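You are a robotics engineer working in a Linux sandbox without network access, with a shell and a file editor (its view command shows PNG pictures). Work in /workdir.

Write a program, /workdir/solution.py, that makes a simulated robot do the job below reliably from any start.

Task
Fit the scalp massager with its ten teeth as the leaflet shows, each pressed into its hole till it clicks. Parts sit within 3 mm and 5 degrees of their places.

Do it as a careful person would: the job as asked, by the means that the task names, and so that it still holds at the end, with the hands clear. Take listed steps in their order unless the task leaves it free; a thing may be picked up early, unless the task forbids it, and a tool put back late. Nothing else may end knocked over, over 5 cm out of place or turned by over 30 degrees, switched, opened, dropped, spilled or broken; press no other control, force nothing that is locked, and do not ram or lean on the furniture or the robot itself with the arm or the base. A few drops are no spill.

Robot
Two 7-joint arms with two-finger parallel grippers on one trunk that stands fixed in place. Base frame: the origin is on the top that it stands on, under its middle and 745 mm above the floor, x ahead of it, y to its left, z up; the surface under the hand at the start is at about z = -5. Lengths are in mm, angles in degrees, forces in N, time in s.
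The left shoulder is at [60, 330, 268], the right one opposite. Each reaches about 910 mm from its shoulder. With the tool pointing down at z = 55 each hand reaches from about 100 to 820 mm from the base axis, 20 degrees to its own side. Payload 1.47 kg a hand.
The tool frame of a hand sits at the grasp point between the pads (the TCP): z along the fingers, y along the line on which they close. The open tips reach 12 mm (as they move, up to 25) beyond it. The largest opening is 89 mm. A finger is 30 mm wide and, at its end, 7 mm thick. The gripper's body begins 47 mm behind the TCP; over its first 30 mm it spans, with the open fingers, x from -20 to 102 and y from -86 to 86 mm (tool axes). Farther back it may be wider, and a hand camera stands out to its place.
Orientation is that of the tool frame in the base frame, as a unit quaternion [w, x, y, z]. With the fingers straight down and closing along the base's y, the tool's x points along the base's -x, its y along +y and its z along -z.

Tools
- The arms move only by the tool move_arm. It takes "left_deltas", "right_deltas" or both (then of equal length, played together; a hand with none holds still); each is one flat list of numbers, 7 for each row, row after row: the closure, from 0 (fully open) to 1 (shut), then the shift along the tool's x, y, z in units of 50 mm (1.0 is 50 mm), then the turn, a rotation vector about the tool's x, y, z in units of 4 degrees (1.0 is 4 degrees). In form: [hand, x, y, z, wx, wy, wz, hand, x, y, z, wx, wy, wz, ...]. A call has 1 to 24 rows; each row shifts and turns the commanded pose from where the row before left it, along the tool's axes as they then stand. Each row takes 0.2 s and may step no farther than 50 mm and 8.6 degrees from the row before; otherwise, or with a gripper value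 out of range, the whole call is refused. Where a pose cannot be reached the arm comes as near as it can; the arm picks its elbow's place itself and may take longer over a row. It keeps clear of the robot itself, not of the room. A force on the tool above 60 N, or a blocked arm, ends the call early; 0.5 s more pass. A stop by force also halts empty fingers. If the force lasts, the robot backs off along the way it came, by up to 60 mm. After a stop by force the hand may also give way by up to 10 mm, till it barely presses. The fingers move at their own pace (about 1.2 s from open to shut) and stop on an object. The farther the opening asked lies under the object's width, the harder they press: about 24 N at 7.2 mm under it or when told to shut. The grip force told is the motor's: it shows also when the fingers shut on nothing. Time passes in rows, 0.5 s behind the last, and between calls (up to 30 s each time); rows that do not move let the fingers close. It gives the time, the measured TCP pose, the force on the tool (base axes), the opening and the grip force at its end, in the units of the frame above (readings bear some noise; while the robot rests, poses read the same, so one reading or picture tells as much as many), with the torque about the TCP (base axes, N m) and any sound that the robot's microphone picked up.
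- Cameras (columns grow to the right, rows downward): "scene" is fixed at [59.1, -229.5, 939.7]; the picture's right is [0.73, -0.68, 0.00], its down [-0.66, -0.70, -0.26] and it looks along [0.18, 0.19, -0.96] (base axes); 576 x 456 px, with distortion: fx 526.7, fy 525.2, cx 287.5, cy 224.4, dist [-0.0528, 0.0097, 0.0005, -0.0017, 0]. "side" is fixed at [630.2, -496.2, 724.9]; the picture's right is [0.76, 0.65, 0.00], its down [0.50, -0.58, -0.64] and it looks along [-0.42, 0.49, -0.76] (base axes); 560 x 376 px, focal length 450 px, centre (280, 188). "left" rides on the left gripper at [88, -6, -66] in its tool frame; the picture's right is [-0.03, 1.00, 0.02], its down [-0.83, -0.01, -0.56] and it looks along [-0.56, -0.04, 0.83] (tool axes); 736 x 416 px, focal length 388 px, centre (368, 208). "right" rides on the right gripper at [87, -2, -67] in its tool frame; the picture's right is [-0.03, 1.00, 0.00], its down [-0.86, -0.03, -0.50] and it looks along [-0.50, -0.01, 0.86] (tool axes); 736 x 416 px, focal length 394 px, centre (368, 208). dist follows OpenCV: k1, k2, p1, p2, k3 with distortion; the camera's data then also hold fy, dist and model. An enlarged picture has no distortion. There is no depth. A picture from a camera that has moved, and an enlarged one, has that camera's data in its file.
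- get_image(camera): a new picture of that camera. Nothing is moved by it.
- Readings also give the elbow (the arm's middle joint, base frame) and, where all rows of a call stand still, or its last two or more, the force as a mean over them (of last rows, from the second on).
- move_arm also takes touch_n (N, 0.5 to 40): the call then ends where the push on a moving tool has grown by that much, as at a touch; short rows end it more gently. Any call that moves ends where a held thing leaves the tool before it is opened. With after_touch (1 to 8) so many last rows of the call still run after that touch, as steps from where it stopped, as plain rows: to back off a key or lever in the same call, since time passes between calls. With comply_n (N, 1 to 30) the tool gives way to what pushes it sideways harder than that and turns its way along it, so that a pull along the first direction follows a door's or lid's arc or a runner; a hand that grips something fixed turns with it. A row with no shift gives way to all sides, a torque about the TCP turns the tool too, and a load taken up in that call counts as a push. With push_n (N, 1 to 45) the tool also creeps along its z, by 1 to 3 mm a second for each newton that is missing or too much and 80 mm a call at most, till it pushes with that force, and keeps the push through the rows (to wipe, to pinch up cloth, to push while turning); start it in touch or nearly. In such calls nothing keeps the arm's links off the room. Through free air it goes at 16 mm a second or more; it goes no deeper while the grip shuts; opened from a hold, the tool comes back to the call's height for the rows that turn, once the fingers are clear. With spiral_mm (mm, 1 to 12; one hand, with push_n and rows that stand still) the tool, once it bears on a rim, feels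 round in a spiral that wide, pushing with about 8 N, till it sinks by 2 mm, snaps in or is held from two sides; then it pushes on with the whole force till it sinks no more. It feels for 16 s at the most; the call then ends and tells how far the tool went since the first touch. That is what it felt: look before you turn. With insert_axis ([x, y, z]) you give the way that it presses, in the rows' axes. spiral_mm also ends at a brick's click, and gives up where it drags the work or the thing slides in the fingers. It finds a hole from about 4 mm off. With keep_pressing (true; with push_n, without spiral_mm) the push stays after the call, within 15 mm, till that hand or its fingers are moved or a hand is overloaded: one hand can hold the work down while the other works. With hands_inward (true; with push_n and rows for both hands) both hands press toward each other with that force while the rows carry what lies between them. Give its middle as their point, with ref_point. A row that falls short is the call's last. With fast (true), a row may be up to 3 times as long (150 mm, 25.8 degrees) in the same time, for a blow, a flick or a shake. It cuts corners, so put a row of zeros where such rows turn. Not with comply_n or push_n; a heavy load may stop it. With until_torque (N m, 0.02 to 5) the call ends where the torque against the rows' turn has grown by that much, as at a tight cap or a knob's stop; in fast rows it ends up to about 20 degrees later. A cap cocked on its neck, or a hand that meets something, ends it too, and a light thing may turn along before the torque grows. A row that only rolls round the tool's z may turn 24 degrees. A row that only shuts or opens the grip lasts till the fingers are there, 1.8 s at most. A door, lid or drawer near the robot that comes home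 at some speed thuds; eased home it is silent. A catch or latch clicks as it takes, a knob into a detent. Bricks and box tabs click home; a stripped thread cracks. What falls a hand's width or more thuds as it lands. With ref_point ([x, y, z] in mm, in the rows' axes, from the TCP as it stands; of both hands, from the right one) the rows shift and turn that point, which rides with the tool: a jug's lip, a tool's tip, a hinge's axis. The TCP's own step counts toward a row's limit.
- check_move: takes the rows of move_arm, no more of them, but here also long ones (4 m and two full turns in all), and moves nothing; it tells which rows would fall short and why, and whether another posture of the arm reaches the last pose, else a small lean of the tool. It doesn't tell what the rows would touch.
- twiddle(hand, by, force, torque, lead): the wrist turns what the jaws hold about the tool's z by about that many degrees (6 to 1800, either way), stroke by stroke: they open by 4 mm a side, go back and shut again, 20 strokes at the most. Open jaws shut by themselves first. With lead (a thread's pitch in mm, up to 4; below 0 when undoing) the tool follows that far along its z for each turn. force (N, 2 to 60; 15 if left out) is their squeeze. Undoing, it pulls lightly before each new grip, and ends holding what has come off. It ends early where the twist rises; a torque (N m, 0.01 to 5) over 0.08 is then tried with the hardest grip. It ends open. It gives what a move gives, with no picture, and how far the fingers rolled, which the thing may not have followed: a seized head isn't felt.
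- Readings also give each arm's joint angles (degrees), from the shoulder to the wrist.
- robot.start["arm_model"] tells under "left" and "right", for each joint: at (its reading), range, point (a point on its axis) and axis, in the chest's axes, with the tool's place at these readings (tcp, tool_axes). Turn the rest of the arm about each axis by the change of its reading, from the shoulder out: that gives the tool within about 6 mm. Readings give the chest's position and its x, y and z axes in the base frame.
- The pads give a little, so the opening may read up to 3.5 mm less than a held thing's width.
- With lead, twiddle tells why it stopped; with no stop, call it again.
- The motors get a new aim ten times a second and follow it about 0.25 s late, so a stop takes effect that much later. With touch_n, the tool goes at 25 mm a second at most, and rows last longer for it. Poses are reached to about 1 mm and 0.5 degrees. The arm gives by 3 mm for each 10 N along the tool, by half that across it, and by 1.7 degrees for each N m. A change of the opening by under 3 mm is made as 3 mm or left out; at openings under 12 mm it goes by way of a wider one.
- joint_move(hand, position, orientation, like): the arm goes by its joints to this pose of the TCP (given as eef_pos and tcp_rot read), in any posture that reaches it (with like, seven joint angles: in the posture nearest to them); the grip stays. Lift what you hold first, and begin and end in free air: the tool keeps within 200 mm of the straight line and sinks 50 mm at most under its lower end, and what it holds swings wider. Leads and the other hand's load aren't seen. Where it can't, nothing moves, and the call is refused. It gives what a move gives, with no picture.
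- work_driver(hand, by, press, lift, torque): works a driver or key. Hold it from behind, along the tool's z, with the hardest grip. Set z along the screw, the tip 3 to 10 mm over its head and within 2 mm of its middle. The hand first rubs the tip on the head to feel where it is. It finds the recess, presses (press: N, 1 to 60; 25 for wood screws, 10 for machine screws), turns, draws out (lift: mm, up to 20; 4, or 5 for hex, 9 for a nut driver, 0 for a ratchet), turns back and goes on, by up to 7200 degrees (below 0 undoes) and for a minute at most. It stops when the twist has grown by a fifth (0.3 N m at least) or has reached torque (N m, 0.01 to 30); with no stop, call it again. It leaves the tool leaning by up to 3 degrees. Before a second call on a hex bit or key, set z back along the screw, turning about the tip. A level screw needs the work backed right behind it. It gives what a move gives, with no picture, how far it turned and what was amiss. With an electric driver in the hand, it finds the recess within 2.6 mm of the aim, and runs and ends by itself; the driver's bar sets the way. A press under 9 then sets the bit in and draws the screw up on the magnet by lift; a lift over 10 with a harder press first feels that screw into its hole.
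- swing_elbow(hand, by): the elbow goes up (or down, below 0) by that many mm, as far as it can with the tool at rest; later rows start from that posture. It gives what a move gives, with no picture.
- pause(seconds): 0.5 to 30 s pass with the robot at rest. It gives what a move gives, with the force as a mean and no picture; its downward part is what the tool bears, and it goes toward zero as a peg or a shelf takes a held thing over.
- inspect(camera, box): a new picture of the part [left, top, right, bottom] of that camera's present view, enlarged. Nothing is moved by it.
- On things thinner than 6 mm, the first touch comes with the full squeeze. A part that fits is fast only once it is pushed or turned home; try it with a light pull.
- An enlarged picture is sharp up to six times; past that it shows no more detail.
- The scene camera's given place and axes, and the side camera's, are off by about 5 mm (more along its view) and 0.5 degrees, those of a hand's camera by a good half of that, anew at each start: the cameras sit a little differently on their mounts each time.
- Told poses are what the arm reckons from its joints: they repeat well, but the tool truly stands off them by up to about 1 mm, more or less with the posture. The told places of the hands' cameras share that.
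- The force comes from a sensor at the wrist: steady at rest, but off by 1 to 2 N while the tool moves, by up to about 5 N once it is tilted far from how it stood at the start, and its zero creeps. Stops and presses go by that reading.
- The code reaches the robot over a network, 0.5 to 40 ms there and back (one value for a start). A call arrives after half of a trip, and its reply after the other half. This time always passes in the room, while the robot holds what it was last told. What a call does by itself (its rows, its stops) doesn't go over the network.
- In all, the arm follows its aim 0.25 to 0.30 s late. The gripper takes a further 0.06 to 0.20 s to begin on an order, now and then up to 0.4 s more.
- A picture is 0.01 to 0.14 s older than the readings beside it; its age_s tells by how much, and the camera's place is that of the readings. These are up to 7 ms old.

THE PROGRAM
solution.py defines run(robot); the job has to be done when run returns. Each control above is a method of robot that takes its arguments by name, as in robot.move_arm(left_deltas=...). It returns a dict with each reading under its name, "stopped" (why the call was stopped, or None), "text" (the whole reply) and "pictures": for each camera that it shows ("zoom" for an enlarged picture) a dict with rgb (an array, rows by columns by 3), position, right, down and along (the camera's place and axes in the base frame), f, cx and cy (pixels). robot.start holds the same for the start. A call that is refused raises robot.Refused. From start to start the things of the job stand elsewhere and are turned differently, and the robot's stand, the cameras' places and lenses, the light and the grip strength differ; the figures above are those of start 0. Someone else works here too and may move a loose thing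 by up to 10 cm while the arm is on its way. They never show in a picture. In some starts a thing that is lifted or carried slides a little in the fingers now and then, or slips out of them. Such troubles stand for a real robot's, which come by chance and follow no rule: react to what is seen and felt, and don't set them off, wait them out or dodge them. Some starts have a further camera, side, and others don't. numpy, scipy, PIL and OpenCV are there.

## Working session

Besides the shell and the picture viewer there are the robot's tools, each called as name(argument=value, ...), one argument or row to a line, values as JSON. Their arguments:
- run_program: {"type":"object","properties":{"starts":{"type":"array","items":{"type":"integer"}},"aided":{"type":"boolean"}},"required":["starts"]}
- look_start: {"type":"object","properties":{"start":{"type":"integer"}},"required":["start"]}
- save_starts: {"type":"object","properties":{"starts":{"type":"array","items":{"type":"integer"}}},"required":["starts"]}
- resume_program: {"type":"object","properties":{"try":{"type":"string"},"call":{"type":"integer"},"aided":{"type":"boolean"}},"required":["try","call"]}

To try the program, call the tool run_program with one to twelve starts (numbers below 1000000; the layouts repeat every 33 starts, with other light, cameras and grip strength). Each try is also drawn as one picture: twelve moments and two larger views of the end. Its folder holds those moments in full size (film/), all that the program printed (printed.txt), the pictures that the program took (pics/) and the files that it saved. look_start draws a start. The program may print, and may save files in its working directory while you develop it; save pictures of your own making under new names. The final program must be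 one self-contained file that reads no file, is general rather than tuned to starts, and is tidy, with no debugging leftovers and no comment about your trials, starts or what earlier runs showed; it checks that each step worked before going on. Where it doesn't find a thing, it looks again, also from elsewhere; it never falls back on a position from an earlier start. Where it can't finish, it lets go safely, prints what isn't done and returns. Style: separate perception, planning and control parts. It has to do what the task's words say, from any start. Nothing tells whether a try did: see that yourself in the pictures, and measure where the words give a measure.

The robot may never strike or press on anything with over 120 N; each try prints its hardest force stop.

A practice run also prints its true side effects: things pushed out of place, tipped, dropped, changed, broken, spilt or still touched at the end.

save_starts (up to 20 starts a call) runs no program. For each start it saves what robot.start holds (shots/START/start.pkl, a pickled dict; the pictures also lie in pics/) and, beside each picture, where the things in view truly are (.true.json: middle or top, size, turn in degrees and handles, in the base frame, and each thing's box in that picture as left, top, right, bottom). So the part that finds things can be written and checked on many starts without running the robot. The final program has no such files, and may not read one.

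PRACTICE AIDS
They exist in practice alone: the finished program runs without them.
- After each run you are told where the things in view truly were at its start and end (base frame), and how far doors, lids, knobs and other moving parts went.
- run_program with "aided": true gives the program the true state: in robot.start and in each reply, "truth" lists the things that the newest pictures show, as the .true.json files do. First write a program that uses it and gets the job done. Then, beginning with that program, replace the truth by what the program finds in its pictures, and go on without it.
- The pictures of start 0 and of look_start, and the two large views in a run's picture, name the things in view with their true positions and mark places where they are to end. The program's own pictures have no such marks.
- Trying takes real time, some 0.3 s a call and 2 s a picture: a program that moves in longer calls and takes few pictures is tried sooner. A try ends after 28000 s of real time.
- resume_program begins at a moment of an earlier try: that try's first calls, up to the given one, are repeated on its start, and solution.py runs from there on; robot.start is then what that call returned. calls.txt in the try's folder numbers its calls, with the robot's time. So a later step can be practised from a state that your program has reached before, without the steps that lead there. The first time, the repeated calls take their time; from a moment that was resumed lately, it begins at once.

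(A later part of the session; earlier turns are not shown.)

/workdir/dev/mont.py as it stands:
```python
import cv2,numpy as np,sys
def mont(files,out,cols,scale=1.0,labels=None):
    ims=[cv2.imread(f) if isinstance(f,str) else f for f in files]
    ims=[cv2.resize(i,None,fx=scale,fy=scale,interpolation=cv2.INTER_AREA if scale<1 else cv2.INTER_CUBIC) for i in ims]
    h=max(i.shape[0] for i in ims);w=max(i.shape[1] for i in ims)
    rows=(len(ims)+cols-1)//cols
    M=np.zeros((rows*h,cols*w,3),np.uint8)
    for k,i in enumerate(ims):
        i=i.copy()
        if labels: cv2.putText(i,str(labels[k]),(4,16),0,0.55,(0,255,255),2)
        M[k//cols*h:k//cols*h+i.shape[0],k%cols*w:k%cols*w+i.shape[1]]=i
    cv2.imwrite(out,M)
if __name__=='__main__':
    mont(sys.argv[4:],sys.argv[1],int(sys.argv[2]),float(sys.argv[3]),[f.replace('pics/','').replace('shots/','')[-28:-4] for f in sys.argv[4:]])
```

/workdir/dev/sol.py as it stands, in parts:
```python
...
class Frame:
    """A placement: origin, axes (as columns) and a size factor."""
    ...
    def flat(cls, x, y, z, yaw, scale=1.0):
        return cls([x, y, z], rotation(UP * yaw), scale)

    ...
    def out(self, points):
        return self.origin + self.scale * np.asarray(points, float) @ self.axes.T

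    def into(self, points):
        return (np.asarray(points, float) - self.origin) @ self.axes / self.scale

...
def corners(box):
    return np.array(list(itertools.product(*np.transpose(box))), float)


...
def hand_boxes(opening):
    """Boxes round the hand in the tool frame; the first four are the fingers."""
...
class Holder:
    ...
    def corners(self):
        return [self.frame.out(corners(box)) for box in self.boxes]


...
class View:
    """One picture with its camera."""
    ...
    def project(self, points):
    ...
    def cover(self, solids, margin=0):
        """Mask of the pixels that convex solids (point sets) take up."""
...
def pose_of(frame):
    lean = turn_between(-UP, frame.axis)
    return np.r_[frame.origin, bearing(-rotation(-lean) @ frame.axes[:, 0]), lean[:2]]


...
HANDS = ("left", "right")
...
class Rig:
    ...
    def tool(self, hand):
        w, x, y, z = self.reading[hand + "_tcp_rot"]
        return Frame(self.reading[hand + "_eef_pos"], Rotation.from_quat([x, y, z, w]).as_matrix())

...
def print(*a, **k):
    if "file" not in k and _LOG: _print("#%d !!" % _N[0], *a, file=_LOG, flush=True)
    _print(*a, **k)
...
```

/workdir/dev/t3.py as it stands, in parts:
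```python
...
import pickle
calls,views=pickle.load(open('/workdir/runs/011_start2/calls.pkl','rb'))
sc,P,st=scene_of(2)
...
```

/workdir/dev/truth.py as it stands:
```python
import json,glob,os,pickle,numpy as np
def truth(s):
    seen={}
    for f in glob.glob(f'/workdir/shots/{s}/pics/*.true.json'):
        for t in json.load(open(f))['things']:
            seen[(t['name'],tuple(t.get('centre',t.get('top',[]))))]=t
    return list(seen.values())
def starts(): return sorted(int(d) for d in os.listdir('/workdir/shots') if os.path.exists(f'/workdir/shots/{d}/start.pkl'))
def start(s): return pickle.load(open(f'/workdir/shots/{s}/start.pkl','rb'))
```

run_program(
  starts=[0,1,2,4,5,18],
  aided=true,
)

```text
start 0: the program ran to its end; ended at 1402 s after 1367 calls; force stops 0; side effects: none; picture: runs/012_start0/film.png
truly, at the start (base frame, mm): long wooden tooth middle [328.0, -315.0, 33.0], turned 98.0 degrees; medium wooden tooth middle [231.0, -302.0, 29.0], turned -104.0 degrees; short wooden tooth middle [192.0, 67.0, 0.0], turned 173.0 degrees; medium wooden tooth middle [317.0, 120.0, 29.0], turned -27.0 degrees; long wooden tooth middle [268.0, 116.0, 33.0], turned -114.0 degrees; long wooden tooth middle [298.0, -352.0, 33.0], turned 164.0 degrees; medium wooden tooth middle [296.0, 78.0, 29.0], turned 138.0 degrees; short wooden tooth middle [373.0, 80.0, 0.0], turned -172.0 degrees; medium wooden tooth middle [280.0, -308.0, 29.0], turned -13.0 degrees; long wooden tooth middle [250.0, -345.0, 33.0], turned -121.0 degrees; leaflet middle [541.0, -190.0, 121.0], turned -99.0 degrees; tooth rack middle [270.0, 96.0, 4.0], turned -85.0 degrees; wooden massager back middle [311.0, -116.0, 7.0], turned -91.0 degrees; tooth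 rack middle [277.0, -328.0, 4.0], turned -98.0 degrees; green rubber mat middle [311.0, -117.0, -3.0], turned -91.0 degrees; muslin middle [270.0, 385.0, 16.0], its own corners [[353.0, 337.0, -5.0], [319.0, 447.0, -4.0], [216.0, 433.0, -5.0], [246.0, 257.0, -5.0]], 21% lying open
truly, at the end (base frame, mm): long wooden tooth middle [304.0, -60.0, 33.0], turned 166.0 degrees; medium wooden tooth middle [292.0, -96.0, 30.0], turned 118.0 degrees; short wooden tooth middle [292.0, -77.0, 26.0], turned 75.0 degrees; medium wooden tooth middle [317.0, -67.0, 30.0], turned 48.0 degrees; long wooden tooth middle [277.0, 91.0, 42.0], turned -81.0 degrees; long wooden tooth middle [316.0, -29.0, 20.0], turned -38.0 degrees; medium wooden tooth middle [318.0, -106.0, 30.0], turned 107.0 degrees; short wooden tooth middle [318.0, -86.0, 26.0], turned -150.0 degrees; medium wooden tooth middle [292.0, -58.0, 30.0], turned 75.0 degrees; long wooden tooth middle [459.0, -23.0, 0.0], turned -172.0 degrees; wooden massager back middle [305.0, -129.0, 7.0], turned -89.0 degrees; green rubber mat middle [311.0, -117.0, -3.0], turned -91.0 degrees; tooth rack middle [270.0, 96.0, 4.0], turned -85.0 degrees; leaflet middle [541.0, -190.0, 121.0], turned -99.0 degrees; tooth rack middle [277.0, -328.0, 4.0], turned -98.0 degrees
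Hole 1 of the far row: the right arm was stopped on its way (stopped in row 8 (right hand): the held thing left the tool; the commanded pose is now the measured one).
Hole 1 of the far row: the tooth slipped out of the fingers.
Hole 1 of the far row: the loose tooth is not where it was.
Hole 1 of the far row: the loose tooth is not where it was.
Hole 1 of the far row: the loose tooth is not where it was.
Hole 1 of the far row: the loose tooth is not where it was.
Hole 1 of the far row: the loose tooth is not where it was.
Hole 1 of the far row: the tooth does not stand in its hole.
Hole 1 of the far row: the tooth does not stand in its hole.
Hole 1 of the far row: the tooth does not stand in its hole.
Hole 1 of the far row: the loose tooth is not where it was.
Hole 1 of the far row: the hole is not where it was.
Hole 1 of the far row: the tooth does not stand in its hole.

start 1: the program ran to its end; ended at 116 s after 94 calls; force stops 1, the hardest at 115 N; side effects: tooth is still touched; picture: runs/012_start1/film.png
truly, at the start (base frame, mm): long wooden tooth middle [303.0, 186.0, 28.0], turned 44.0 degrees; medium wooden tooth middle [30.0, -206.0, 24.0], turned 23.0 degrees; short wooden tooth middle [228.0, 201.0, -3.0], turned -93.0 degrees; medium wooden tooth middle [346.0, 169.0, 24.0], turned 150.0 degrees; long wooden tooth middle [69.0, -184.0, 28.0], turned 94.0 degrees; long wooden tooth middle [28.0, -161.0, 28.0], turned 111.0 degrees; medium wooden tooth middle [70.0, -228.0, 24.0], turned 65.0 degrees; short wooden tooth middle [204.0, 158.0, -3.0], turned -38.0 degrees; medium wooden tooth middle [310.0, 141.0, 24.0], turned 14.0 degrees; long wooden tooth middle [109.0, -206.0, 28.0], turned -80.0 degrees; leaflet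 middle [416.0, -107.0, 127.0], turned -105.0 degrees; tooth rack middle [296.0, 168.0, 1.0], turned -111.0 degrees; muslin middle [465.0, 391.0, 13.0], its own corners [[501.0, 303.0, -7.0], [541.0, 411.0, -6.0], [450.0, 462.0, -7.0], [368.0, 304.0, -7.0]], 21% lying open; wooden massager back middle [211.0, -46.0, 4.0], turned -118.0 degrees; green rubber mat middle [210.0, -46.0, -6.0], turned -118.0 degrees; small steel beaker middle [414.0, 541.0, 20.0], turned -122.0 degrees
truly, at the end (base frame, mm): long wooden tooth middle [303.0, 186.0, 28.0], turned 44.0 degrees; medium wooden tooth middle [30.0, -206.0, 24.0], turned 23.0 degrees; short wooden tooth middle [228.0, 201.0, -3.0], turned -93.0 degrees; medium wooden tooth middle [346.0, 169.0, 24.0], turned 150.0 degrees; long wooden tooth middle [69.0, -184.0, 28.0], turned 94.0 degrees; long wooden tooth middle [28.0, -161.0, 28.0], turned 111.0 degrees; medium wooden tooth middle [70.0, -228.0, 24.0], turned 65.0 degrees; short wooden tooth middle [241.0, -15.0, 51.0], turned 108.0 degrees; medium wooden tooth middle [310.0, 141.0, 24.0], turned 14.0 degrees; long wooden tooth middle [109.0, -206.0, 28.0], turned -80.0 degrees; wooden massager back middle [211.0, -45.0, 4.0], turned -117.0 degrees; green rubber mat middle [210.0, -46.0, -6.0], turned -118.0 degrees; tooth rack middle [296.0, 168.0, 1.0], turned -111.0 degrees; leaflet middle [416.0, -107.0, 127.0], turned -105.0 degrees; tooth rack middle [59.0, -200.0, 1.0], turned -119.0 degrees; muslin middle [465.0, 391.0, 13.0], its own corners [[501.0, 303.0, -7.0], [541.0, 411.0, -6.0], [450.0, 462.0, -7.0], [368.0, 304.0, -7.0]], 21% lying open
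Hole 3 of the far row: the right arm was stopped on its way (stopped in row 5 (right hand): the force on the tool passed its limit at 115 N (the readings are from after the stop); the commanded pose is now the measured one).
Hole 3 of the far row: there is no place to lay the tooth down.
Hole 3 of the far row: there is no place to lay the tooth down.
Hole 3 of the far row: there is no place to lay the tooth down.
Hole 3 of the far row: there is no place to lay the tooth down.
Hole 3 of the far row: there is no place to lay the tooth down.
Hole 3 of the far row: there is no place to lay the tooth down.
Hole 3 of the far row: there is no place to lay the tooth down.
Hole 3 of the far row: there is no place to lay the tooth down.
Hole 3 of the far row: there is no place to lay the tooth down.
Hole 3 of the far row: there is no place to lay the tooth down.
Hole 3 of the far row: there is no place to lay the tooth down.
Hole 3 of the far row: there is no place to lay the tooth down.

start 2: the program crashed; ended at 19 s after 13 calls; force stops 0; side effects: none; picture: runs/012_start2/film.png
truly, at the start (base frame, mm): long wooden tooth middle [93.0, -30.0, 30.0], turned 29.0 degrees; medium wooden tooth middle [91.0, -77.0, 26.0], turned -95.0 degrees; short wooden tooth middle [370.0, 325.0, -3.0], turned -101.0 degrees; medium wooden tooth middle [133.0, -57.0, 26.0], turned -175.0 degrees; long wooden tooth middle [348.0, 301.0, 30.0], turned -6.0 degrees; long wooden tooth middle [173.0, -84.0, 30.0], turned 63.0 degrees; medium wooden tooth middle [388.0, 274.0, 26.0], turned -65.0 degrees; short wooden tooth middle [412.0, 211.0, -3.0], turned 47.0 degrees; medium wooden tooth middle [131.0, -104.0, 26.0], turned 157.0 degrees; long wooden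 tooth middle [345.0, 255.0, 30.0], turned 107.0 degrees; leaflet middle [426.0, -22.0, 125.0], turned -119.0 degrees; wooden massager back middle [252.0, 105.0, 5.0], turned -115.0 degrees; green rubber mat middle [251.0, 104.0, -5.0], turned -115.0 degrees; tooth rack middle [337.0, 285.0, 2.0], turned -125.0 degrees; orange rice basket middle [464.0, 655.0, 14.0], turned -121.0 degrees; muslin middle [542.0, 470.0, 14.0], its own corners [[573.0, 379.0, -7.0], [620.0, 485.0, -6.0], [533.0, 542.0, -7.0], [440.0, 390.0, -7.0]], 21% lying open
truly, at the end (base frame, mm): long wooden tooth middle [93.0, -30.0, 30.0], turned 29.0 degrees; medium wooden tooth middle [91.0, -77.0, 26.0], turned -95.0 degrees; short wooden tooth middle [370.0, 325.0, -3.0], turned -101.0 degrees; medium wooden tooth middle [133.0, -57.0, 26.0], turned -175.0 degrees; long wooden tooth middle [348.0, 301.0, 30.0], turned -6.0 degrees; long wooden tooth middle [173.0, -84.0, 30.0], turned 63.0 degrees; medium wooden tooth middle [388.0, 274.0, 26.0], turned -65.0 degrees; short wooden tooth middle [412.0, 211.0, -3.0], turned 47.0 degrees; medium wooden tooth middle [131.0, -104.0, 26.0], turned 157.0 degrees; long wooden tooth middle [345.0, 255.0, 30.0], turned 107.0 degrees; leaflet middle [426.0, -22.0, 125.0], turned -119.0 degrees; orange rice basket middle [464.0, 655.0, 14.0], turned -121.0 degrees; muslin middle [542.0, 470.0, 14.0], its own corners [[573.0, 379.0, -7.0], [620.0, 485.0, -6.0], [533.0, 542.0, -7.0], [440.0, 390.0, -7.0]], 21% lying open; tooth rack middle [337.0, 285.0, 2.0], turned -125.0 degrees; tooth rack middle [122.0, -74.0, 2.0], turned -124.0 degrees
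Traceback (most recent call last):
  File "solution.py", line 2161, in run
    try: _run(spy)
         ~~~~^^^^^
  File "solution.py", line 2116, in run
    job.survey()
    ~~~~~~~~~~^^
  File "solution.py", line 1671, in survey
    self.find_racks()
    ~~~~~~~~~~~~~~~^^
  File "solution.py", line 1756, in find_racks
    self.find_rack(hint)
    ~~~~~~~~~~~~~~^^^^^^
  File "solution.py", line 1763, in find_rack
    hand = self.aim(hint, 260, 28)
  File "solution.py", line 1634, in aim
    option = self.reach([option for hand in hands for option in self.planner.viewpoints(
  File "solution.py", line 1619, in reach
    self.make_way(hand, goal)
    ~~~~~~~~~~~~~^^^^^^^^^^^^
  File "solution.py", line 1599, in make_way
    if self.planner.arms_gap(other, joints, busy) < gap + 15 or self.travel(other, place.pose):
                                                                ~~~~~~~~~~~^^^^^^^^^^^^^^^^^^^
  File "solution.py", line 1586, in travel
    rig.follow(hand, path)
    ~~~~~~~~~~^^^^^^^^^^^^
  File "solution.py", line 1497, in follow
    raise Setback(f"the {hand} arm was stopped on its way ({stopped})")
<run_path>.Setback: the right arm was stopped on its way (stopped in row 12 (right hand): the arm was blocked (forearm on something outside); the commanded pose is now the measured one)

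start 4: the program crashed; ended at 70 s after 43 calls; force stops 0; side effects: none; picture: runs/012_start4/film.png
truly, at the start (base frame, mm): long wooden tooth middle [232.0, 310.0, 29.0], turned 83.0 degrees; medium wooden tooth middle [261.0, -87.0, 25.0], turned 15.0 degrees; short wooden tooth middle [211.0, 378.0, -3.0], turned -12.0 degrees; medium wooden tooth middle [270.0, -42.0, 25.0], turned 85.0 degrees; long wooden tooth middle [206.0, 348.0, 29.0], turned 84.0 degrees; long wooden tooth middle [253.0, 351.0, 29.0], turned -95.0 degrees; medium wooden tooth middle [181.0, -74.0, 25.0], turned -7.0 degrees; short wooden tooth middle [278.0, 348.0, -3.0], turned 84.0 degrees; medium wooden tooth middle [217.0, -103.0, 25.0], turned -135.0 degrees; long wooden tooth middle [226.0, -58.0, 29.0], turned 9.0 degrees; small steel beaker middle [95.0, 737.0, 19.0], turned -57.0 degrees; orange rice basket middle [0.0, 718.0, 12.0], turned -141.0 degrees; leaflet middle [492.0, 99.0, 118.0], turned -75.0 degrees; teal soaking cup middle [101.0, 884.0, 16.0], turned -97.0 degrees; muslin middle [218.0, 619.0, 13.0], its own corners [[299.0, 569.0, -7.0], [269.0, 680.0, -6.0], [165.0, 669.0, -7.0], [190.0, 493.0, -7.0]], 21% lying open; yellow coarse sieve middle [-113.0, 800.0, 4.0], turned -120.0 degrees
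truly, at the end (base frame, mm): long wooden tooth middle [232.0, 310.0, 29.0], turned 83.0 degrees; medium wooden tooth middle [261.0, -87.0, 25.0], turned 15.0 degrees; short wooden tooth middle [211.0, 378.0, -3.0], turned -12.0 degrees; medium wooden tooth middle [270.0, -42.0, 25.0], turned 85.0 degrees; long wooden tooth middle [206.0, 348.0, 29.0], turned 84.0 degrees; long wooden tooth middle [253.0, 351.0, 29.0], turned -95.0 degrees; medium wooden tooth middle [181.0, -74.0, 25.0], turned -7.0 degrees; short wooden tooth middle [282.0, 348.0, -3.0], turned -3.0 degrees; medium wooden tooth middle [217.0, -103.0, 25.0], turned -135.0 degrees; long wooden tooth middle [226.0, -58.0, 29.0], turned 9.0 degrees; tooth rack middle [207.0, 328.0, 2.0], turned -86.0 degrees; wooden massager back middle [210.0, 129.0, 4.0], turned -86.0 degrees; green rubber mat middle [210.0, 128.0, -6.0], turned -86.0 degrees; muslin middle [218.0, 619.0, 13.0], its own corners [[299.0, 569.0, -7.0], [269.0, 680.0, -6.0], [165.0, 669.0, -7.0], [190.0, 493.0, -7.0]], 21% lying open; leaflet middle [492.0, 99.0, 118.0], turned -75.0 degrees; small steel beaker middle [95.0, 737.0, 19.0], turned -57.0 degrees
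Traceback (most recent call last):
  File "solution.py", line 2161, in run
    try: _run(spy)
         ~~~~^^^^^
  File "solution.py", line 2119, in run
    if not job.fit(kind, hole):
           ~~~~~~~^^^^^^^^^^^^
  File "solution.py", line 1843, in fit
    self.advance(kind, hole)
    ~~~~~~~~~~~~^^^^^^^^^^^^
  File "solution.py", line 1858, in advance
    if not (self.load.pick.upright and self.stand_in(massager, hole)):
            ^^^^^^^^^^^^^^
AttributeError: 'NoneType' object has no attribute 'pick'

start 5: the program crashed; ended at 138 s after 91 calls; force stops 0; side effects: none; picture: runs/012_start5/film.png
truly, at the start (base frame, mm): long wooden tooth middle [272.0, 92.0, 36.0], turned 26.0 degrees; medium wooden tooth middle [319.0, 94.0, 32.0], turned 92.0 degrees; short wooden tooth middle [195.0, 147.0, 3.0], turned -79.0 degrees; medium wooden tooth middle [246.0, 131.0, 32.0], turned -105.0 degrees; long wooden tooth middle [224.0, 90.0, 36.0], turned 5.0 degrees; long wooden tooth middle [317.0, -338.0, 36.0], turned 50.0 degrees; medium wooden tooth middle [276.0, -363.0, 32.0], turned -74.0 degrees; short wooden tooth middle [297.0, 169.0, 3.0], turned -161.0 degrees; medium wooden tooth middle [276.0, -316.0, 32.0], turned -20.0 degrees; long wooden tooth middle [294.0, 133.0, 36.0], turned 172.0 degrees; leaflet middle [501.0, -187.0, 138.0], turned -89.0 degrees; tooth rack middle [307.0, -321.0, 8.0], turned 121.0 degrees; tooth rack middle [271.0, 112.0, 8.0], turned 92.0 degrees; wooden massager back middle [276.0, -80.0, 10.0], turned -85.0 degrees; green rubber mat middle [276.0, -81.0, 0.0], turned -85.0 degrees
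truly, at the end (base frame, mm): long wooden tooth middle [272.0, 92.0, 36.0], turned 26.0 degrees; medium wooden tooth middle [319.0, 94.0, 32.0], turned 92.0 degrees; short wooden tooth middle [284.0, -38.0, 29.0], turned 153.0 degrees; medium wooden tooth middle [247.0, 131.0, 32.0], turned -105.0 degrees; long wooden tooth middle [224.0, 90.0, 36.0], turned 5.0 degrees; long wooden tooth middle [317.0, -338.0, 36.0], turned 50.0 degrees; medium wooden tooth middle [276.0, -363.0, 32.0], turned -74.0 degrees; short wooden tooth middle [295.0, 177.0, 3.0], turned 111.0 degrees; medium wooden tooth middle [276.0, -316.0, 32.0], turned -20.0 degrees; long wooden tooth middle [294.0, 133.0, 36.0], turned 172.0 degrees; tooth rack middle [271.0, 112.0, 8.0], turned 92.0 degrees; tooth rack middle [307.0, -321.0, 8.0], turned 121.0 degrees; muslin middle [276.0, 411.0, 20.0], its own corners [[358.0, 361.0, -1.0], [326.0, 472.0, 0.0], [222.0, 459.0, -1.0], [250.0, 284.0, -1.0]], 21% lying open; leaflet middle [501.0, -187.0, 138.0], turned -89.0 degrees; wooden massager back middle [275.0, -80.0, 10.0], turned -85.0 degrees; green rubber mat middle [276.0, -81.0, 0.0], turned -85.0 degrees
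Traceback (most recent call last):
  File "solution.py", line 2161, in run
    try: _run(spy)
         ~~~~^^^^^
  File "solution.py", line 2119, in run
    if not job.fit(kind, hole):
           ~~~~~~~^^^^^^^^^^^^
  File "solution.py", line 1843, in fit
    self.advance(kind, hole)
    ~~~~~~~~~~~~^^^^^^^^^^^^
  File "solution.py", line 1858, in advance
    if not (self.load.pick.upright and self.stand_in(massager, hole)):
            ^^^^^^^^^^^^^^
AttributeError: 'NoneType' object has no attribute 'pick'

start 18: the program crashed; ended at 69 s after 42 calls; force stops 0; side effects: none; picture: runs/012_start18/film.png
truly, at the start (base frame, mm): long wooden tooth middle [178.0, -106.0, 30.0], turned -24.0 degrees; medium wooden tooth middle [199.0, 374.0, 26.0], turned 67.0 degrees; short wooden tooth middle [241.0, 413.0, -4.0], turned -114.0 degrees; medium wooden tooth middle [270.0, 322.0, 26.0], turned 80.0 degrees; long wooden tooth middle [164.0, -58.0, 30.0], turned -38.0 degrees; long wooden tooth middle [300.0, 362.0, 30.0], turned 147.0 degrees; medium wooden tooth middle [213.0, -71.0, 26.0], turned 131.0 degrees; short wooden tooth middle [192.0, 303.0, -4.0], turned 173.0 degrees; medium wooden tooth middle [219.0, 329.0, 26.0], turned -176.0 degrees; long wooden tooth middle [250.0, 368.0, 30.0], turned 149.0 degrees; leaflet middle [458.0, 12.0, 131.0], turned -83.0 degrees; orange rice basket middle [184.0, 777.0, 11.0], turned -65.0 degrees; yellow coarse sieve middle [82.0, 872.0, 3.0], turned -118.0 degrees; small steel beaker middle [293.0, 774.0, 18.0], turned -106.0 degrees; wooden massager back middle [212.0, 146.0, 3.0], turned -101.0 degrees; green rubber mat middle [212.0, 145.0, -7.0], turned -101.0 degrees
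truly, at the end (base frame, mm): long wooden tooth middle [178.0, -106.0, 30.0], turned -24.0 degrees; medium wooden tooth middle [199.0, 374.0, 26.0], turned 67.0 degrees; short wooden tooth middle [247.0, 428.0, -4.0], turned 63.0 degrees; medium wooden tooth middle [270.0, 322.0, 26.0], turned 80.0 degrees; long wooden tooth middle [164.0, -58.0, 30.0], turned -38.0 degrees; long wooden tooth middle [300.0, 362.0, 30.0], turned 147.0 degrees; medium wooden tooth middle [213.0, -71.0, 26.0], turned 131.0 degrees; short wooden tooth middle [192.0, 303.0, -4.0], turned 173.0 degrees; medium wooden tooth middle [219.0, 329.0, 26.0], turned -176.0 degrees; long wooden tooth middle [250.0, 368.0, 30.0], turned 149.0 degrees; tooth rack middle [247.0, 347.0, 1.0], turned -97.0 degrees; muslin middle [341.0, 620.0, 12.0], its own corners [[407.0, 551.0, -9.0], [405.0, 666.0, -8.0], [302.0, 681.0, -9.0], [282.0, 504.0, -9.0]], 21% lying open; wooden massager back middle [212.0, 146.0, 3.0], turned -101.0 degrees; green rubber mat middle [212.0, 145.0, -7.0], turned -101.0 degrees; leaflet middle [458.0, 12.0, 131.0], turned -83.0 degrees; orange rice basket middle [184.0, 777.0, 11.0], turned -65.0 degrees
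Traceback (most recent call last):
  File "solution.py", line 2161, in run
    try: _run(spy)
         ~~~~^^^^^
  File "solution.py", line 2119, in run
    if not job.fit(kind, hole):
           ~~~~~~~^^^^^^^^^^^^
  File "solution.py", line 1843, in fit
    self.advance(kind, hole)
    ~~~~~~~~~~~~^^^^^^^^^^^^
  File "solution.py", line 1858, in advance
    if not (self.load.pick.upright and self.stand_in(massager, hole)):
            ^^^^^^^^^^^^^^
AttributeError: 'NoneType' object has no attribute 'pick'
```

```bash
cd /workdir/runs; grep -v fingers 012_start1/log.txt | tail -32 | cut -c1-220 | uniq; echo; grep -v fingers 012_start2/log.txt | head -16| cut -c1-220; echo; for s in 4 5 18; do grep -E "Roll|crown|pre|rolled|confirm|lying" 012_start$s/log.txt | tail -7| cut -c1-200; done
```

```text
#58 option Pick right 1.8 [176.0 88.8 18.7 -14.0 14.6 58.2] 24.0 [-13.0 0 20.2] True
#65 lying [[153.9 94.8 -2.3] -13.6 0.913 157]
#68 ground -1.13 [-0.5 0.3 -0.3]
#70 grip 9.2 9.6 [-0.7 0.2 -0.9] [0.094 0.111 -0.13]
#71 option Option right 0.666 [254.7 0.297 45.9 227.3 -22.9 21.0] None  
#75 held [2.6 -0.447 45.8] [0.054 -0.134 -0.067] [0.057 0.882 -0.033] 0.689 83
#76 sight [far 3] [239.2 -15.0 10.5] [-0.746 0.37 -1.12] [0.324 0.873] 296
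#78 held [-9.9 -1.8 50.5] [-12.5 -1.3 4.7] [0.966 -24.6 -0.687] 0.639 92
#79 sight [far 3] [238.9 -15.4 10.5] [-0.305 -0.425 0.014] [0.257 0.873] 288
#81 depth 0.916 [-0.1 -0.1 0.3] [0.166 0.251]
#82 depth 0.916 [0.1 0.1 0] [0.266 0.451]
#85 held [10.7 -1.7 38.5] [20.6 0.068 -12.0] [0.441 46.0 0.994] 0.717 80
#86 sight [far 3] [239.7 -14.6 10.8] [0.825 0.732 0.301] [0.434 0.97] 173
#88 depth 1.5 [1.1 0.4 -0.8] [0.221 0.064]
#89 depth 1.6 [1 0.4 -1] [0.221 0.164]
#92 held [14.7 -1.5 17.3] [4.0 0.241 -21.2] [0.653 42.6 0.591] 0.648 60
#93 sight [far 3] [237.0 -16.6 10.5] [-2.8 -1.9 -0.289] [0.28 0.798] 348
#94   stopped stopped in row 5 (right hand): the force on the tool passed its limit at 115 N (the readings are from after the stop); the commanded pose is now the measured one
#94 !! Hole 3 of the far row: the right arm was stopped on its way (stopped in row 5 (right hand): the force on the tool passed its limit at 115 N (the readings are from after the stop); the commanded pose is now the mea
#94 !! Hole 3 of the far row: there is no place to lay the tooth down.
#94 real 133.7 cpu 24.2

#0 first 0.964 [255.0 90.0 15.0] 1.8
#0 option Option right 0.19 [288.8 70.1 165.7 330.0 15.0 26.0] None  
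#3 massager [252.6 105.0 15.0] -114.1 0.99 [0.625 0.506]
#3 option Option right 0.315 [282.8 129.8 103.7 330.0 7.5 13.0] None  
#6 option Option right 0.867 [299.7 75.8 92.5 300.0 26.0 15.0] None  
#9 measured [251.7 104.9 12.2] -114.8 1 [0.282 0.812 0.604 0.775]
#11 option Option left 0.687 [151.9 -38.8 162.7 240.0 0 0] None  
#13   stopped stopped in row 12 (right hand): the arm was blocked (forearm on something outside); the commanded pose is now the measured one
#13 Traceback (most recent call last):
  File "solution.py", line 2161, in run
    try: _run(spy)
         ~~~~^^^^^
  File "solution.py", line 2116, in run
    job.survey()
    ~~~~~~~~~~^^
  File "solution.py", line 1671, in survey

#31 confirm [[279.8 348.2 -2.9] 84.1 0.837 137]
#31 option Roll left 8.6 [290.4 361.2 25.0 174.1 -39.8 4.1] 0  
#36 lying [[279.6 349.3 -2.6] 84.4 0.878 154]
#39 crown -1.6 [0.1 0.2 0.7]
#40 pre [0.4 -0.2 2.8]
#41 rolled [8.3 -0.681 -2.0] [-0.5 0.8 3.8]
#43 confirm [[283.4 349.0 -2.7] 85.4 0.838 155]
#51 lying [[381.3 70.3 4.0] 59.5 0.814 159]
#81 option Roll left 7.4 [293.3 173.1 33.0 109.2 -6.6 18.9] 0  
#84 lying [[297.0 168.6 3.2] -160.8 0.874 149]
#87 crown -1.15 [-0.1 -0.1 1.7]
#88 pre [0.7 0 3.5]
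#89 rolled [-4.8 15.0 -1.8] [-0.2 0.2 4.0]
#91 confirm [[294.4 177.1 3.3] -158.8 0.881 149]
#31 confirm [[242.1 414.4 -5.0] -19.2 0.881 164]
#31 option Roll left 9.8 [252.4 410.3 24.7 275.8 -3.0 29.8] 0  
#35 lying [[241.6 413.1 -4.5] -19.4 0.844 168]
#38 crown -1.4 [-0.4 -0.3 0.4]
#39 pre [-0.9 -0.7 3.5]
#40 rolled [11.2 29.0 -1.7] [0 -0.1 3.1]
#42 confirm [[247.0 428.2 -4.6] -23.1 0.883 168]
```

View /workdir/runs/012_start2/film.png

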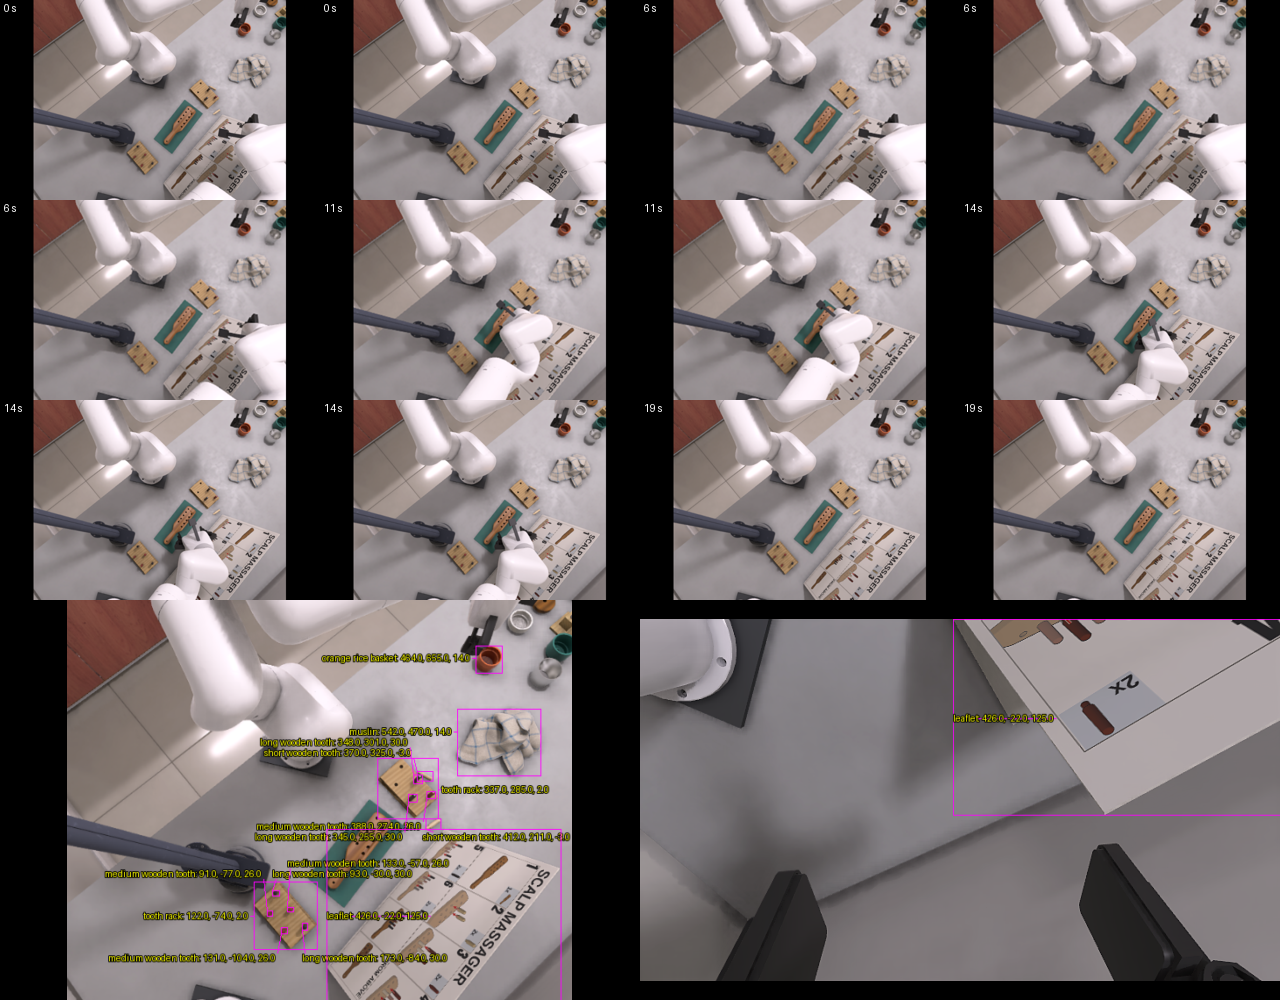

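```bash
cd /workdir/dev; cat > show.py <<'EOF'
import sys,glob,os
sys.path.insert(0,'/workdir/dev')
from mont import *
# show.py RUN_START cols scale names...
r,s=sys.argv[1].split('_')
d='/workdir/runs/%03d_start%s'%(int(r),s)
n=sys.argv[4:]
def f(k):
    if k.isdigit(): k='v%03d_'%int(k)
    c=glob.glob(f'{d}/{k}.png') or glob.glob(f'{d}/pics/{k}_*.png') or glob.glob(f'{d}/{k}*.png')
    return c[0]
if os.path.exists('/workdir/dev/m.png'): os.remove('/workdir/dev/m.png')
mont([np.uint8(255*(cv2.imread(f(k))/255)**0.7) for k in n],'/workdir/dev/m.png',int(sys.argv[2]),float(sys.argv[3]),n)
EOF
cat > rl.py <<'EOF'
from off import *
class Run:
    def __init__(s,name):
        r,st=name.split('_'); s.d='/workdir/runs/%03d_start%s'%(int(r),st)
        s.calls,s.views=pickle.load(open(s.d+'/calls.pkl','rb'))
    def view(s,n,cam=None):
        (n,cam),=[k for k in s.views if k[0]==n and cam in (None,k[1])]
        m=pickle.loads(s.views[n,cam]); pic=dict(m['pic'],rgb=cv2.imread('%s/v%03d_%s.png'%(s.d,n,cam))[...,::-1].copy())
        v=View(pic); v.camera=Frame(m['origin'],v.camera.axes); v.white=m['white']; v.name=cam
        if m['tool']:
            v.tool=Frame(*m['tool']); v.opening=m['opening']
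            v.blocked=v.cover([v.tool.out(corners(b)) for b in hand_boxes(m['opening'])[:4]],2)
        return v
    def tool(s,n,hand):
        while hand+'_eef_pos' not in s.calls[n][2]: n-=1
        r=s.calls[n][2]; w,x,y,z=r[hand+'_tcp_rot']
        return Frame(r[hand+'_eef_pos'],Rotation.from_quat([x,y,z,w]).as_matrix())
    def truth(s,n,name='tooth'):
        return [t for t in s.calls[n][2].get('truth') or [] if name in t['name'] and 'rack' not in t['name'].replace(name,'',name!='tooth')]
def overlay(v,solids_cols,gamma=0.7):
    im=np.uint8(255*(v.rgb[...,::-1]/255)**gamma).copy()
    for solids,col in solids_cols:
        for so in solids:
            cv2.polylines(im,[cv2.convexHull(np.int32(v.project(so)*16))],True,col,1,cv2.LINE_AA,4)
    return im
from mont import mont
EOF
python show.py 12_1 2 0.6 75 78 85 92; ls ../runs/012_start2/film; python -c "
from rl import *
R=Run('12_2'); r=R.calls[13][2]
for k in r:
    if k.startswith('right'): print(k,r[k])
print(pose_of(R.tool(13,'right')))
W=Frame.flat(251.7,104.9,0,-114.8)
print(W.into(r['right_elbow']),W.into(r['right_eef_pos']))
R=Run('12_1')
for n in (75,76,78,79,85,92,93):
    print(n,[(t['centre'],t['tilt'],R.tool(n,'right').into(t['centre'])) for t in R.truth(n,'short')], R.calls[n-1][2].get('right_grip_width'))
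"
```

```text
00_0s.png
01_0s.png
02_6s.png
03_6s.png
04_6s.png
05_11s.png
06_11s.png
07_14s.png
08_14s.png
09_14s.png
10_19s.png
11_19s.png
right_eef_pos [317.1, -269.3, 302.3]
right_tcp_rot [-0.035, 0.497, 0.867, 0.013]
right_contact_force [0.1, 0.1, -0.3]
right_wrist_torque [-0.01, 0.02, -0.01]
right_grip_width 88.8
right_grasp_force 0.1
right_joint angles [15.7, -41.3, -4.1, 139.3, 1.1, 83.8, -108.0]
right_elbow [-87.0, -374.9, 523.0]
right joints allow a turn about the tool's z of [360.0, -160.0]
[ 317.1 -269.3  302.3  -59.6    3.3    2.7]
[ 577.6 -106.2  523. ] [312.3 216.3 302.3]
75 [([228.0, 201.0, -3.0], 91, array([ 151. , -155.5,   -2. ])), ([240.0, -17.0, 53.0], 0, array([-8.2,  0.9, 30.1]))] 9.2
76 [([228.0, 201.0, -3.0], 91, array([ 151. , -155.5,   -2. ])), ([240.0, -17.0, 53.0], 0, array([-8.2,  0.9, 30.1]))] None
78 [([228.0, 201.0, -3.0], 91, array([ 144.8, -155. ,  -13.1])), ([239.0, -16.0, 42.0], 1, array([-7.8,  0.1, 30.4]))] 9.2
79 [([228.0, 201.0, -3.0], 91, array([ 144.8, -155. ,  -13.1])), ([239.0, -16.0, 42.0], 1, array([-7.8,  0.1, 30.4]))] None
85 [([228.0, 201.0, -3.0], 91, array([ 144.2, -156. ,   55.1])), ([243.0, -13.0, 44.0], 24, array([-7.9,  0.3, 29.8]))] 9.2
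92 [([228.0, 201.0, -3.0], 91, array([ 118.7, -156.5,  -68.5])), ([238.0, -19.0, 44.0], 24, array([-8.3,  0.9, 30.6]))] 9.2
93 [([228.0, 201.0, -3.0], 91, array([ 118.7, -156.5,  -68.5])), ([238.0, -19.0, 44.0], 24, array([-8.3,  0.9, 30.6]))] None
```

View /workdir/dev/m.png

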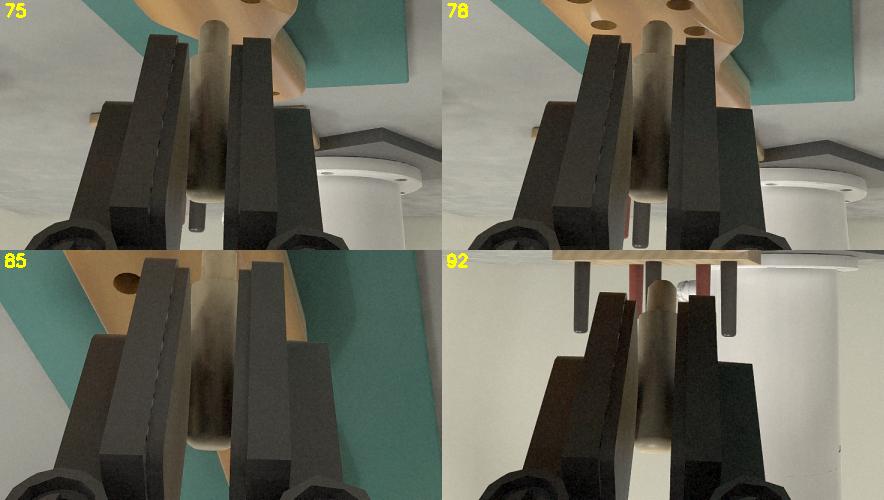

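```bash
cd /workdir/dev; grep -E "held|!!|grip|depth|top " ../runs/012_start0/log.txt | cut -c1-130 | head -64
```

```text
#37 grip 9.2 10.1 [-0.3 -0.1 2.1] [0.038 0.108 -0.853]
#42 held [2.9 0.125 45.5] [-0.25 -0.052 0.457] [0.053 -0.36 -0.03] 0.818 59
#45 held [2.9 0.109 45.4] [0.021 -0.016 -0.021] [-0.014 0.876 0.005] 0.793 60
#48 depth 7.8 [-0.6 0.7 0.8] [0.078 -0.046]
#56 top True [0.345 -0.284 0.761]
#70 grip 39.6 39.4 [0.3 -0.5 0.8] [-0.502 0.37 0.642]
#90 grip 9.2 10.1 [1.5 -0.1 0.4] [0.027 0.29 -0.041]
#97 held [3.0 0.174 45.3] [0.288 -0.023 -0.421] [0.043 1.14 -0.033] 0.825 67
#100 held [2.8 0.17 45.5] [-0.209 -0.004 0.245] [0.026 0.079 -0.017] 0.81 67
#103 depth 8.3 [-1 0.7 -0.8] [0.495 -0.303]
#111 top True [0.013 -0.207 1.12]
#123 grip 9.2 10.1 [-0.3 0.2 0.2] [0.072 0.25 -0.461]
#127 held [5.5 -0.162 58.2] [0.023 0.26 0.504] [0.158 0.746 0.001] 0.827 93
#130 held [5.5 -0.218 58.3] [-0.072 -0.056 0.132] [0.133 0.058 -0.002] 0.785 93
#133 depth 8.9 [-0.1 0.2 0.7] [-0.158 0.005]
#141 top True [-0.344 -0.223 0.727]
#156 grip 9.2 10.1 [0.2 -0.3 0.5] [0.085 0.428 -0.676]
#160 held [4.1 -0.236 58.6] [-0.331 0.028 1.08] [0.316 -0.64 0.002] 0.532 87
#163 held [3.8 -0.247 59.1] [-0.293 -0.011 0.498] [0.084 0.519 0.004] 0.695 89
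#166 depth 8.3 [0.1 -0.6 0.9] [0.494 -0.261]
#174 top True [1.09 0.394 0.101]
#186 grip 9.6 10.1 [0.4 -0.9 0.6] [-0.593 -0.055 -0.77]
#190 held [8.1 -0.063 57.6] [0.066 -0.356 1.03] [0.451 0.924 -0.099] 0.58 91
#193 held [7.7 0.297 57.8] [-0.361 0.36 0.256] [-0.763 0.474 0.178] 0.699 86
#196 depth 9.4 [0.1 -0.7 1] [0.38 0.436]
#204 top True [-0.115 0.103 0.11]
#218 grip 9.6 10.1 [-0.4 0.1 0] [-0.122 -0.379 -0.491]
#223 held [-4.1 0.499 57.6] [0.51 0.396 -0.116] [-0.432 0.561 -0.002] 0.672 80
#226 held [-5.0 0.262 58.7] [-0.839 -0.237 1.1] [0.069 0.503 -0.007] 0.611 84
#229 depth 9.8 [-0.5 0.4 0.5] [-0.103 0.112]
#238 top True [0.575 -0.396 0.535]
#252 grip 9.6 10.1 [0 -0.8 0.6] [-0.02 0.426 -0.029]
#255   stopped stopped in row 8 (right hand): the held thing left the tool; the commanded pose is now the measured one
#255 !! Hole 1 of the far row: the right arm was stopped on its way (stopped in row 8 (right hand): the held thing left the tool; 
#255 !! Hole 1 of the far row: the tooth slipped out of the fingers.
#271 !! Hole 1 of the far row: the loose tooth is not where it was.
#324 !! Hole 1 of the far row: the loose tooth is not where it was.
#334 !! Hole 1 of the far row: the loose tooth is not where it was.
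#402 !! Hole 1 of the far row: the loose tooth is not where it was.
#485 !! Hole 1 of the far row: the loose tooth is not where it was.
#617 grip 9.2 10.1 [0.2 -0.5 0.5] [0.466 0.31 -0.114]
#621 held [-8.8 0.34 72.1] [-3.3 -0.102 5.9] [0.404 -3.5 0.007] 0.52 138
#624 held [-31.5 0.56 65.6] [-22.8 0.219 -6.5] [-0.359 -26.4 -0.155] 0.395 85
#627 depth 6.9 [0.2 -0.6 0.7] [-0.165 0.402]
#637 top False [0.008 -0.072 -3.9]
#644 !! Hole 1 of the far row: the tooth does not stand in its hole.
#771 grip 9.2 10.1 [0.3 -0.7 0.8] [0.307 -0.268 0.056]
#775 held [-9.6 0.367 70.5] [-4.2 0.635 4.1] [-0.845 -5.1 -0] 0.569 115
#778 held [-9.6 0.416 70.4] [-0.083 0.049 -0.04] [-0.331 -0.156 -0.027] 0.47 124
#781 depth 3.4 [0.1 -0.6 0.6] [0.475 0.179]
#782 depth 6.1 [0.4 -0.6 0.8] [0.075 -0.021]
#792 top False [0.802 -0.287 -3.2]
#799 !! Hole 1 of the far row: the tooth does not stand in its hole.
#924 grip 9.6 10.1 [0.7 -0.9 1.9] [0.116 -0.017 1.09]
#1066 grip 9.2 10.1 [-2.2 -0.6 -1] [0.562 0.119 1.9]
#1070 held [7.9 0.219 62.3] [-1.4 0.638 2.3] [-0.428 -2.4 0.258] 0.809 124
#1073 held [3.2 0.499 65.0] [-4.7 0.28 2.7] [-0.31 -5.3 0.219] 0.664 127
#1076 depth 3.0 [0.1 -0.2 0.2] [0.291 -0.524]
#1077 depth 3.1 [-0.1 -0.4 0.2] [-0.209 -0.224]
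#1080 held [3.9 0.102 64.5] [0.743 -0.397 -0.447] [0.484 1.12 -0.229] 0.679 130
#1083 depth 3.0 [-0.1 -0.3 0.3] [0.282 -0.672]
#1084 depth 3.0 [0 -0.3 0.2] [0.282 -0.772]
#1087 held [7.0 -0.219 65.0] [3.1 -0.321 0.416] [0.525 4.9 -0.269] 0.678 135
#1090 depth 4.5 [0.1 0 0.1] [0.808 -0.686]
```

```bash
cd /workdir/dev; python -c "
from rl import *
R=Run('12_0')
def near(n):
    out=[]
    for h in HANDS:
        T=R.tool(n,h)
        out+=[(h[0],t['centre'],t['tilt'],T.into(t['centre'])) for t in R.truth(n,'long') if np.linalg.norm(T.into(t['centre']))<48]
    return out
for n in (252,253,254,255,617,618,620,621,624,627,628,771,772,775,778,782,1066,1070,1073,1080,1087): print(n,R.calls[n][0],near(n))
for n in (250,255,258,262,270,633): print(n,[(t['centre'],t['tilt'],t['yaw']) for t in R.truth(n,'long')])
"; sed -n '/^#255/,/^#335/p' ../runs/012_start0/log.txt | grep -v -E "fingers|option Option" | cut -c1-150 | head -30; python show.py 12_0 3 0.5 258 259 271 621 624 775
```

```text
252 move_arm [('r', [269.0, 116.0, 33.0], 1, array([-5.2, -0.7, 38.7]))]
253 move_arm [('r', [269.0, 117.0, 56.0], 1, array([-6.3, -0.7, 39.2]))]
254 check_move [('r', [269.0, 117.0, 56.0], 1, array([-6.3, -0.7, 39.2]))]
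255 move_arm []
617 move_arm [('r', [328.0, -314.0, 33.0], 0, array([-3.9, -0.3, 38.1]))]
618 move_arm [('r', [328.0, -315.0, 58.0], 0, array([-4.3,  0.3, 37.9]))]
620 move_arm [('r', [325.0, -34.0, 103.0], 0, array([-4.4,  0. , 38.1]))]
621 inspect [('r', [325.0, -34.0, 103.0], 0, array([-4.4,  0. , 38.1]))]
624 inspect [('r', [326.0, -34.0, 63.0], 3, array([-4.1,  0.2, 38.3]))]
627 move_arm [('r', [325.0, -33.0, 43.0], 2, array([-4.8, -0.3, 37.9]))]
628 move_arm []
771 move_arm [('r', [298.0, -352.0, 33.0], 0, array([-4.6,  0. , 37.6]))]
772 move_arm [('r', [298.0, -352.0, 57.0], 0, array([-4.4,  0.4, 37.5]))]
775 inspect [('r', [326.0, -35.0, 105.0], 0, array([-4.3, -0.1, 37.4]))]
778 inspect [('r', [327.0, -34.0, 61.0], 5, array([-4.2,  0.5, 37.7]))]
782 move_arm [('r', [327.0, -33.0, 43.0], 8, array([-3.6,  0.1, 37.4]))]
1066 move_arm [('l', [436.0, 23.0, 0.0], 91, array([-4.9, -0. , 35.3]))]
1070 inspect [('l', [326.0, -35.0, 103.0], 0, array([-4.1, -0.1, 35.5]))]
1073 inspect [('l', [327.0, -33.0, 58.0], 2, array([-4. ,  0.4, 35.1]))]
1080 inspect [('l', [327.0, -30.0, 60.0], 9, array([-4.3, -0.5, 34.7]))]
1087 inspect [('l', [328.0, -29.0, 59.0], 9, array([-3.6,  0.4, 34.5]))]
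250 [([328.0, -315.0, 33.0], 0, 98.0), ([268.0, 116.0, 33.0], 0, -114.0), ([298.0, -352.0, 33.0], 0, 164.0), ([250.0, -345.0, 33.0], 0, -121.0)]
255 [([328.0, -315.0, 33.0], 0, 98.0), ([277.0, 91.0, 42.0], 1, -81.0), ([298.0, -352.0, 33.0], 0, 164.0), ([250.0, -345.0, 33.0], 0, -121.0)]
258 [([328.0, -315.0, 33.0], 0, 98.0), ([277.0, 91.0, 42.0], 0, -81.0), ([298.0, -352.0, 33.0], 0, 164.0), ([250.0, -345.0, 33.0], 0, -121.0)]
262 [([328.0, -315.0, 33.0], 0, 98.0), ([277.0, 91.0, 42.0], 0, -81.0), ([298.0, -352.0, 33.0], 0, 164.0), ([250.0, -345.0, 33.0], 0, -121.0)]
270 [([328.0, -315.0, 33.0], 0, 98.0), ([277.0, 91.0, 42.0], 0, -81.0), ([298.0, -352.0, 33.0], 0, 164.0), ([250.0, -345.0, 33.0], 0, -121.0)]
633 [([316.0, -52.0, 32.0], 52, 165.0), ([277.0, 91.0, 42.0], 0, -81.0), ([298.0, -352.0, 33.0], 0, 164.0), ([250.0, -345.0, 33.0], 0, -121.0)]
#255   stopped stopped in row 8 (right hand): the held thing left the tool; the commanded pose is now the measured one
#255 !! Hole 1 of the far row: the right arm was stopped on its way (stopped in row 8 (right hand): the held thing left the tool; the commanded pose i
#259 candidate long 0.898 [329.4 335.8 -0.103] 165.0
#259 candidate long 0.679 [271.9 268.3 -0.103] 37.5
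#259 candidate long 0.612 [318.1 340.8 -0.103] 150.0
#259 candidate long 0.485 [343.1 335.8 -0.103] 7.5
#260 confirm [[330.1 337.2 -0.058] 164.2 0.381 209]
#261 confirm [[271.2 269.2 -0.075] 36.9 0.263 225]
#262 confirm [[317.4 340.3 -0.11] -11.2 0.308 220]
#263 confirm [[341.6 334.8 -0.138] -10.0 0.193 223]
#266 candidate long 0.898 [268.6 110.0 20.1] 112.5
#266 candidate long 0.559 [262.7 120.5 20.1] 127.5
#266 candidate long 0.511 [272.1 98.3 20.1] 97.5
#266 candidate long 0.425 [281.4 88.9 20.1] 135.0
#267 confirm [[267.5 109.8 20.1] 115.1 0.552 184]
#267 option Pick right 4.5 [265.2 114.8 40.0 115.1 0 0] 24.0 [-0 0 20.0] False
#271 lying [[265.3 109.9 20.2] 119.8 0.371 162]
#271 !! Hole 1 of the far row: the loose tooth is not where it was.
#275 candidate long 0.575 [203.8 336.1 -0.103] 105.0
#275 candidate long 0.536 [268.8 266.1 -0.103] 30.0
#275 candidate long 0.478 [198.8 347.3 -0.103] 105.0
#275 candidate long 0.44 [212.5 321.1 -0.103] 127.5
#276 confirm [[202.9 336.7 -0.09] 106.9 0.271 207]
#277 confirm [[266.3 265.6 -0.138] 41.5 0.321 210]
#278 confirm [[198.2 347.8 -0.088] -69.4 0.245 214]
#279 confirm [[213.1 320.7 -0.109] -62.5 0.236 212]
#282 candidate long 0.847 [269.4 104.1 20.1] 120.0
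#282 candidate long 0.679 [47.3 21.9 -0.103] 120.0
#282 candidate long 0.638 [41.1 33.2 -0.103] 120.0
#282 candidate long 0.548 [264.7 114.6 20.1] 105.0Traceback (most recent call last):
  File "/workdir/dev/show.py", line 13, in <module>
    mont([np.uint8(255*(cv2.imread(f(k))/255)**0.7) for k in n],'/workdir/dev/m.png',int(sys.argv[2]),float(sys.argv[3]),n)
                                   ~^^^
  File "/workdir/dev/show.py", line 11, in f
    return c[0]
           ~^^^
IndexError: list index out of range
```

View /workdir/dev/m.png

```text
The path /workdir/dev/m.png does not exist. Please provide a valid path.
```

```bash
cd /workdir/dev; python show.py 12_0 3 0.55 266 267 621 624 775 1073
```

```text
(no output)
```

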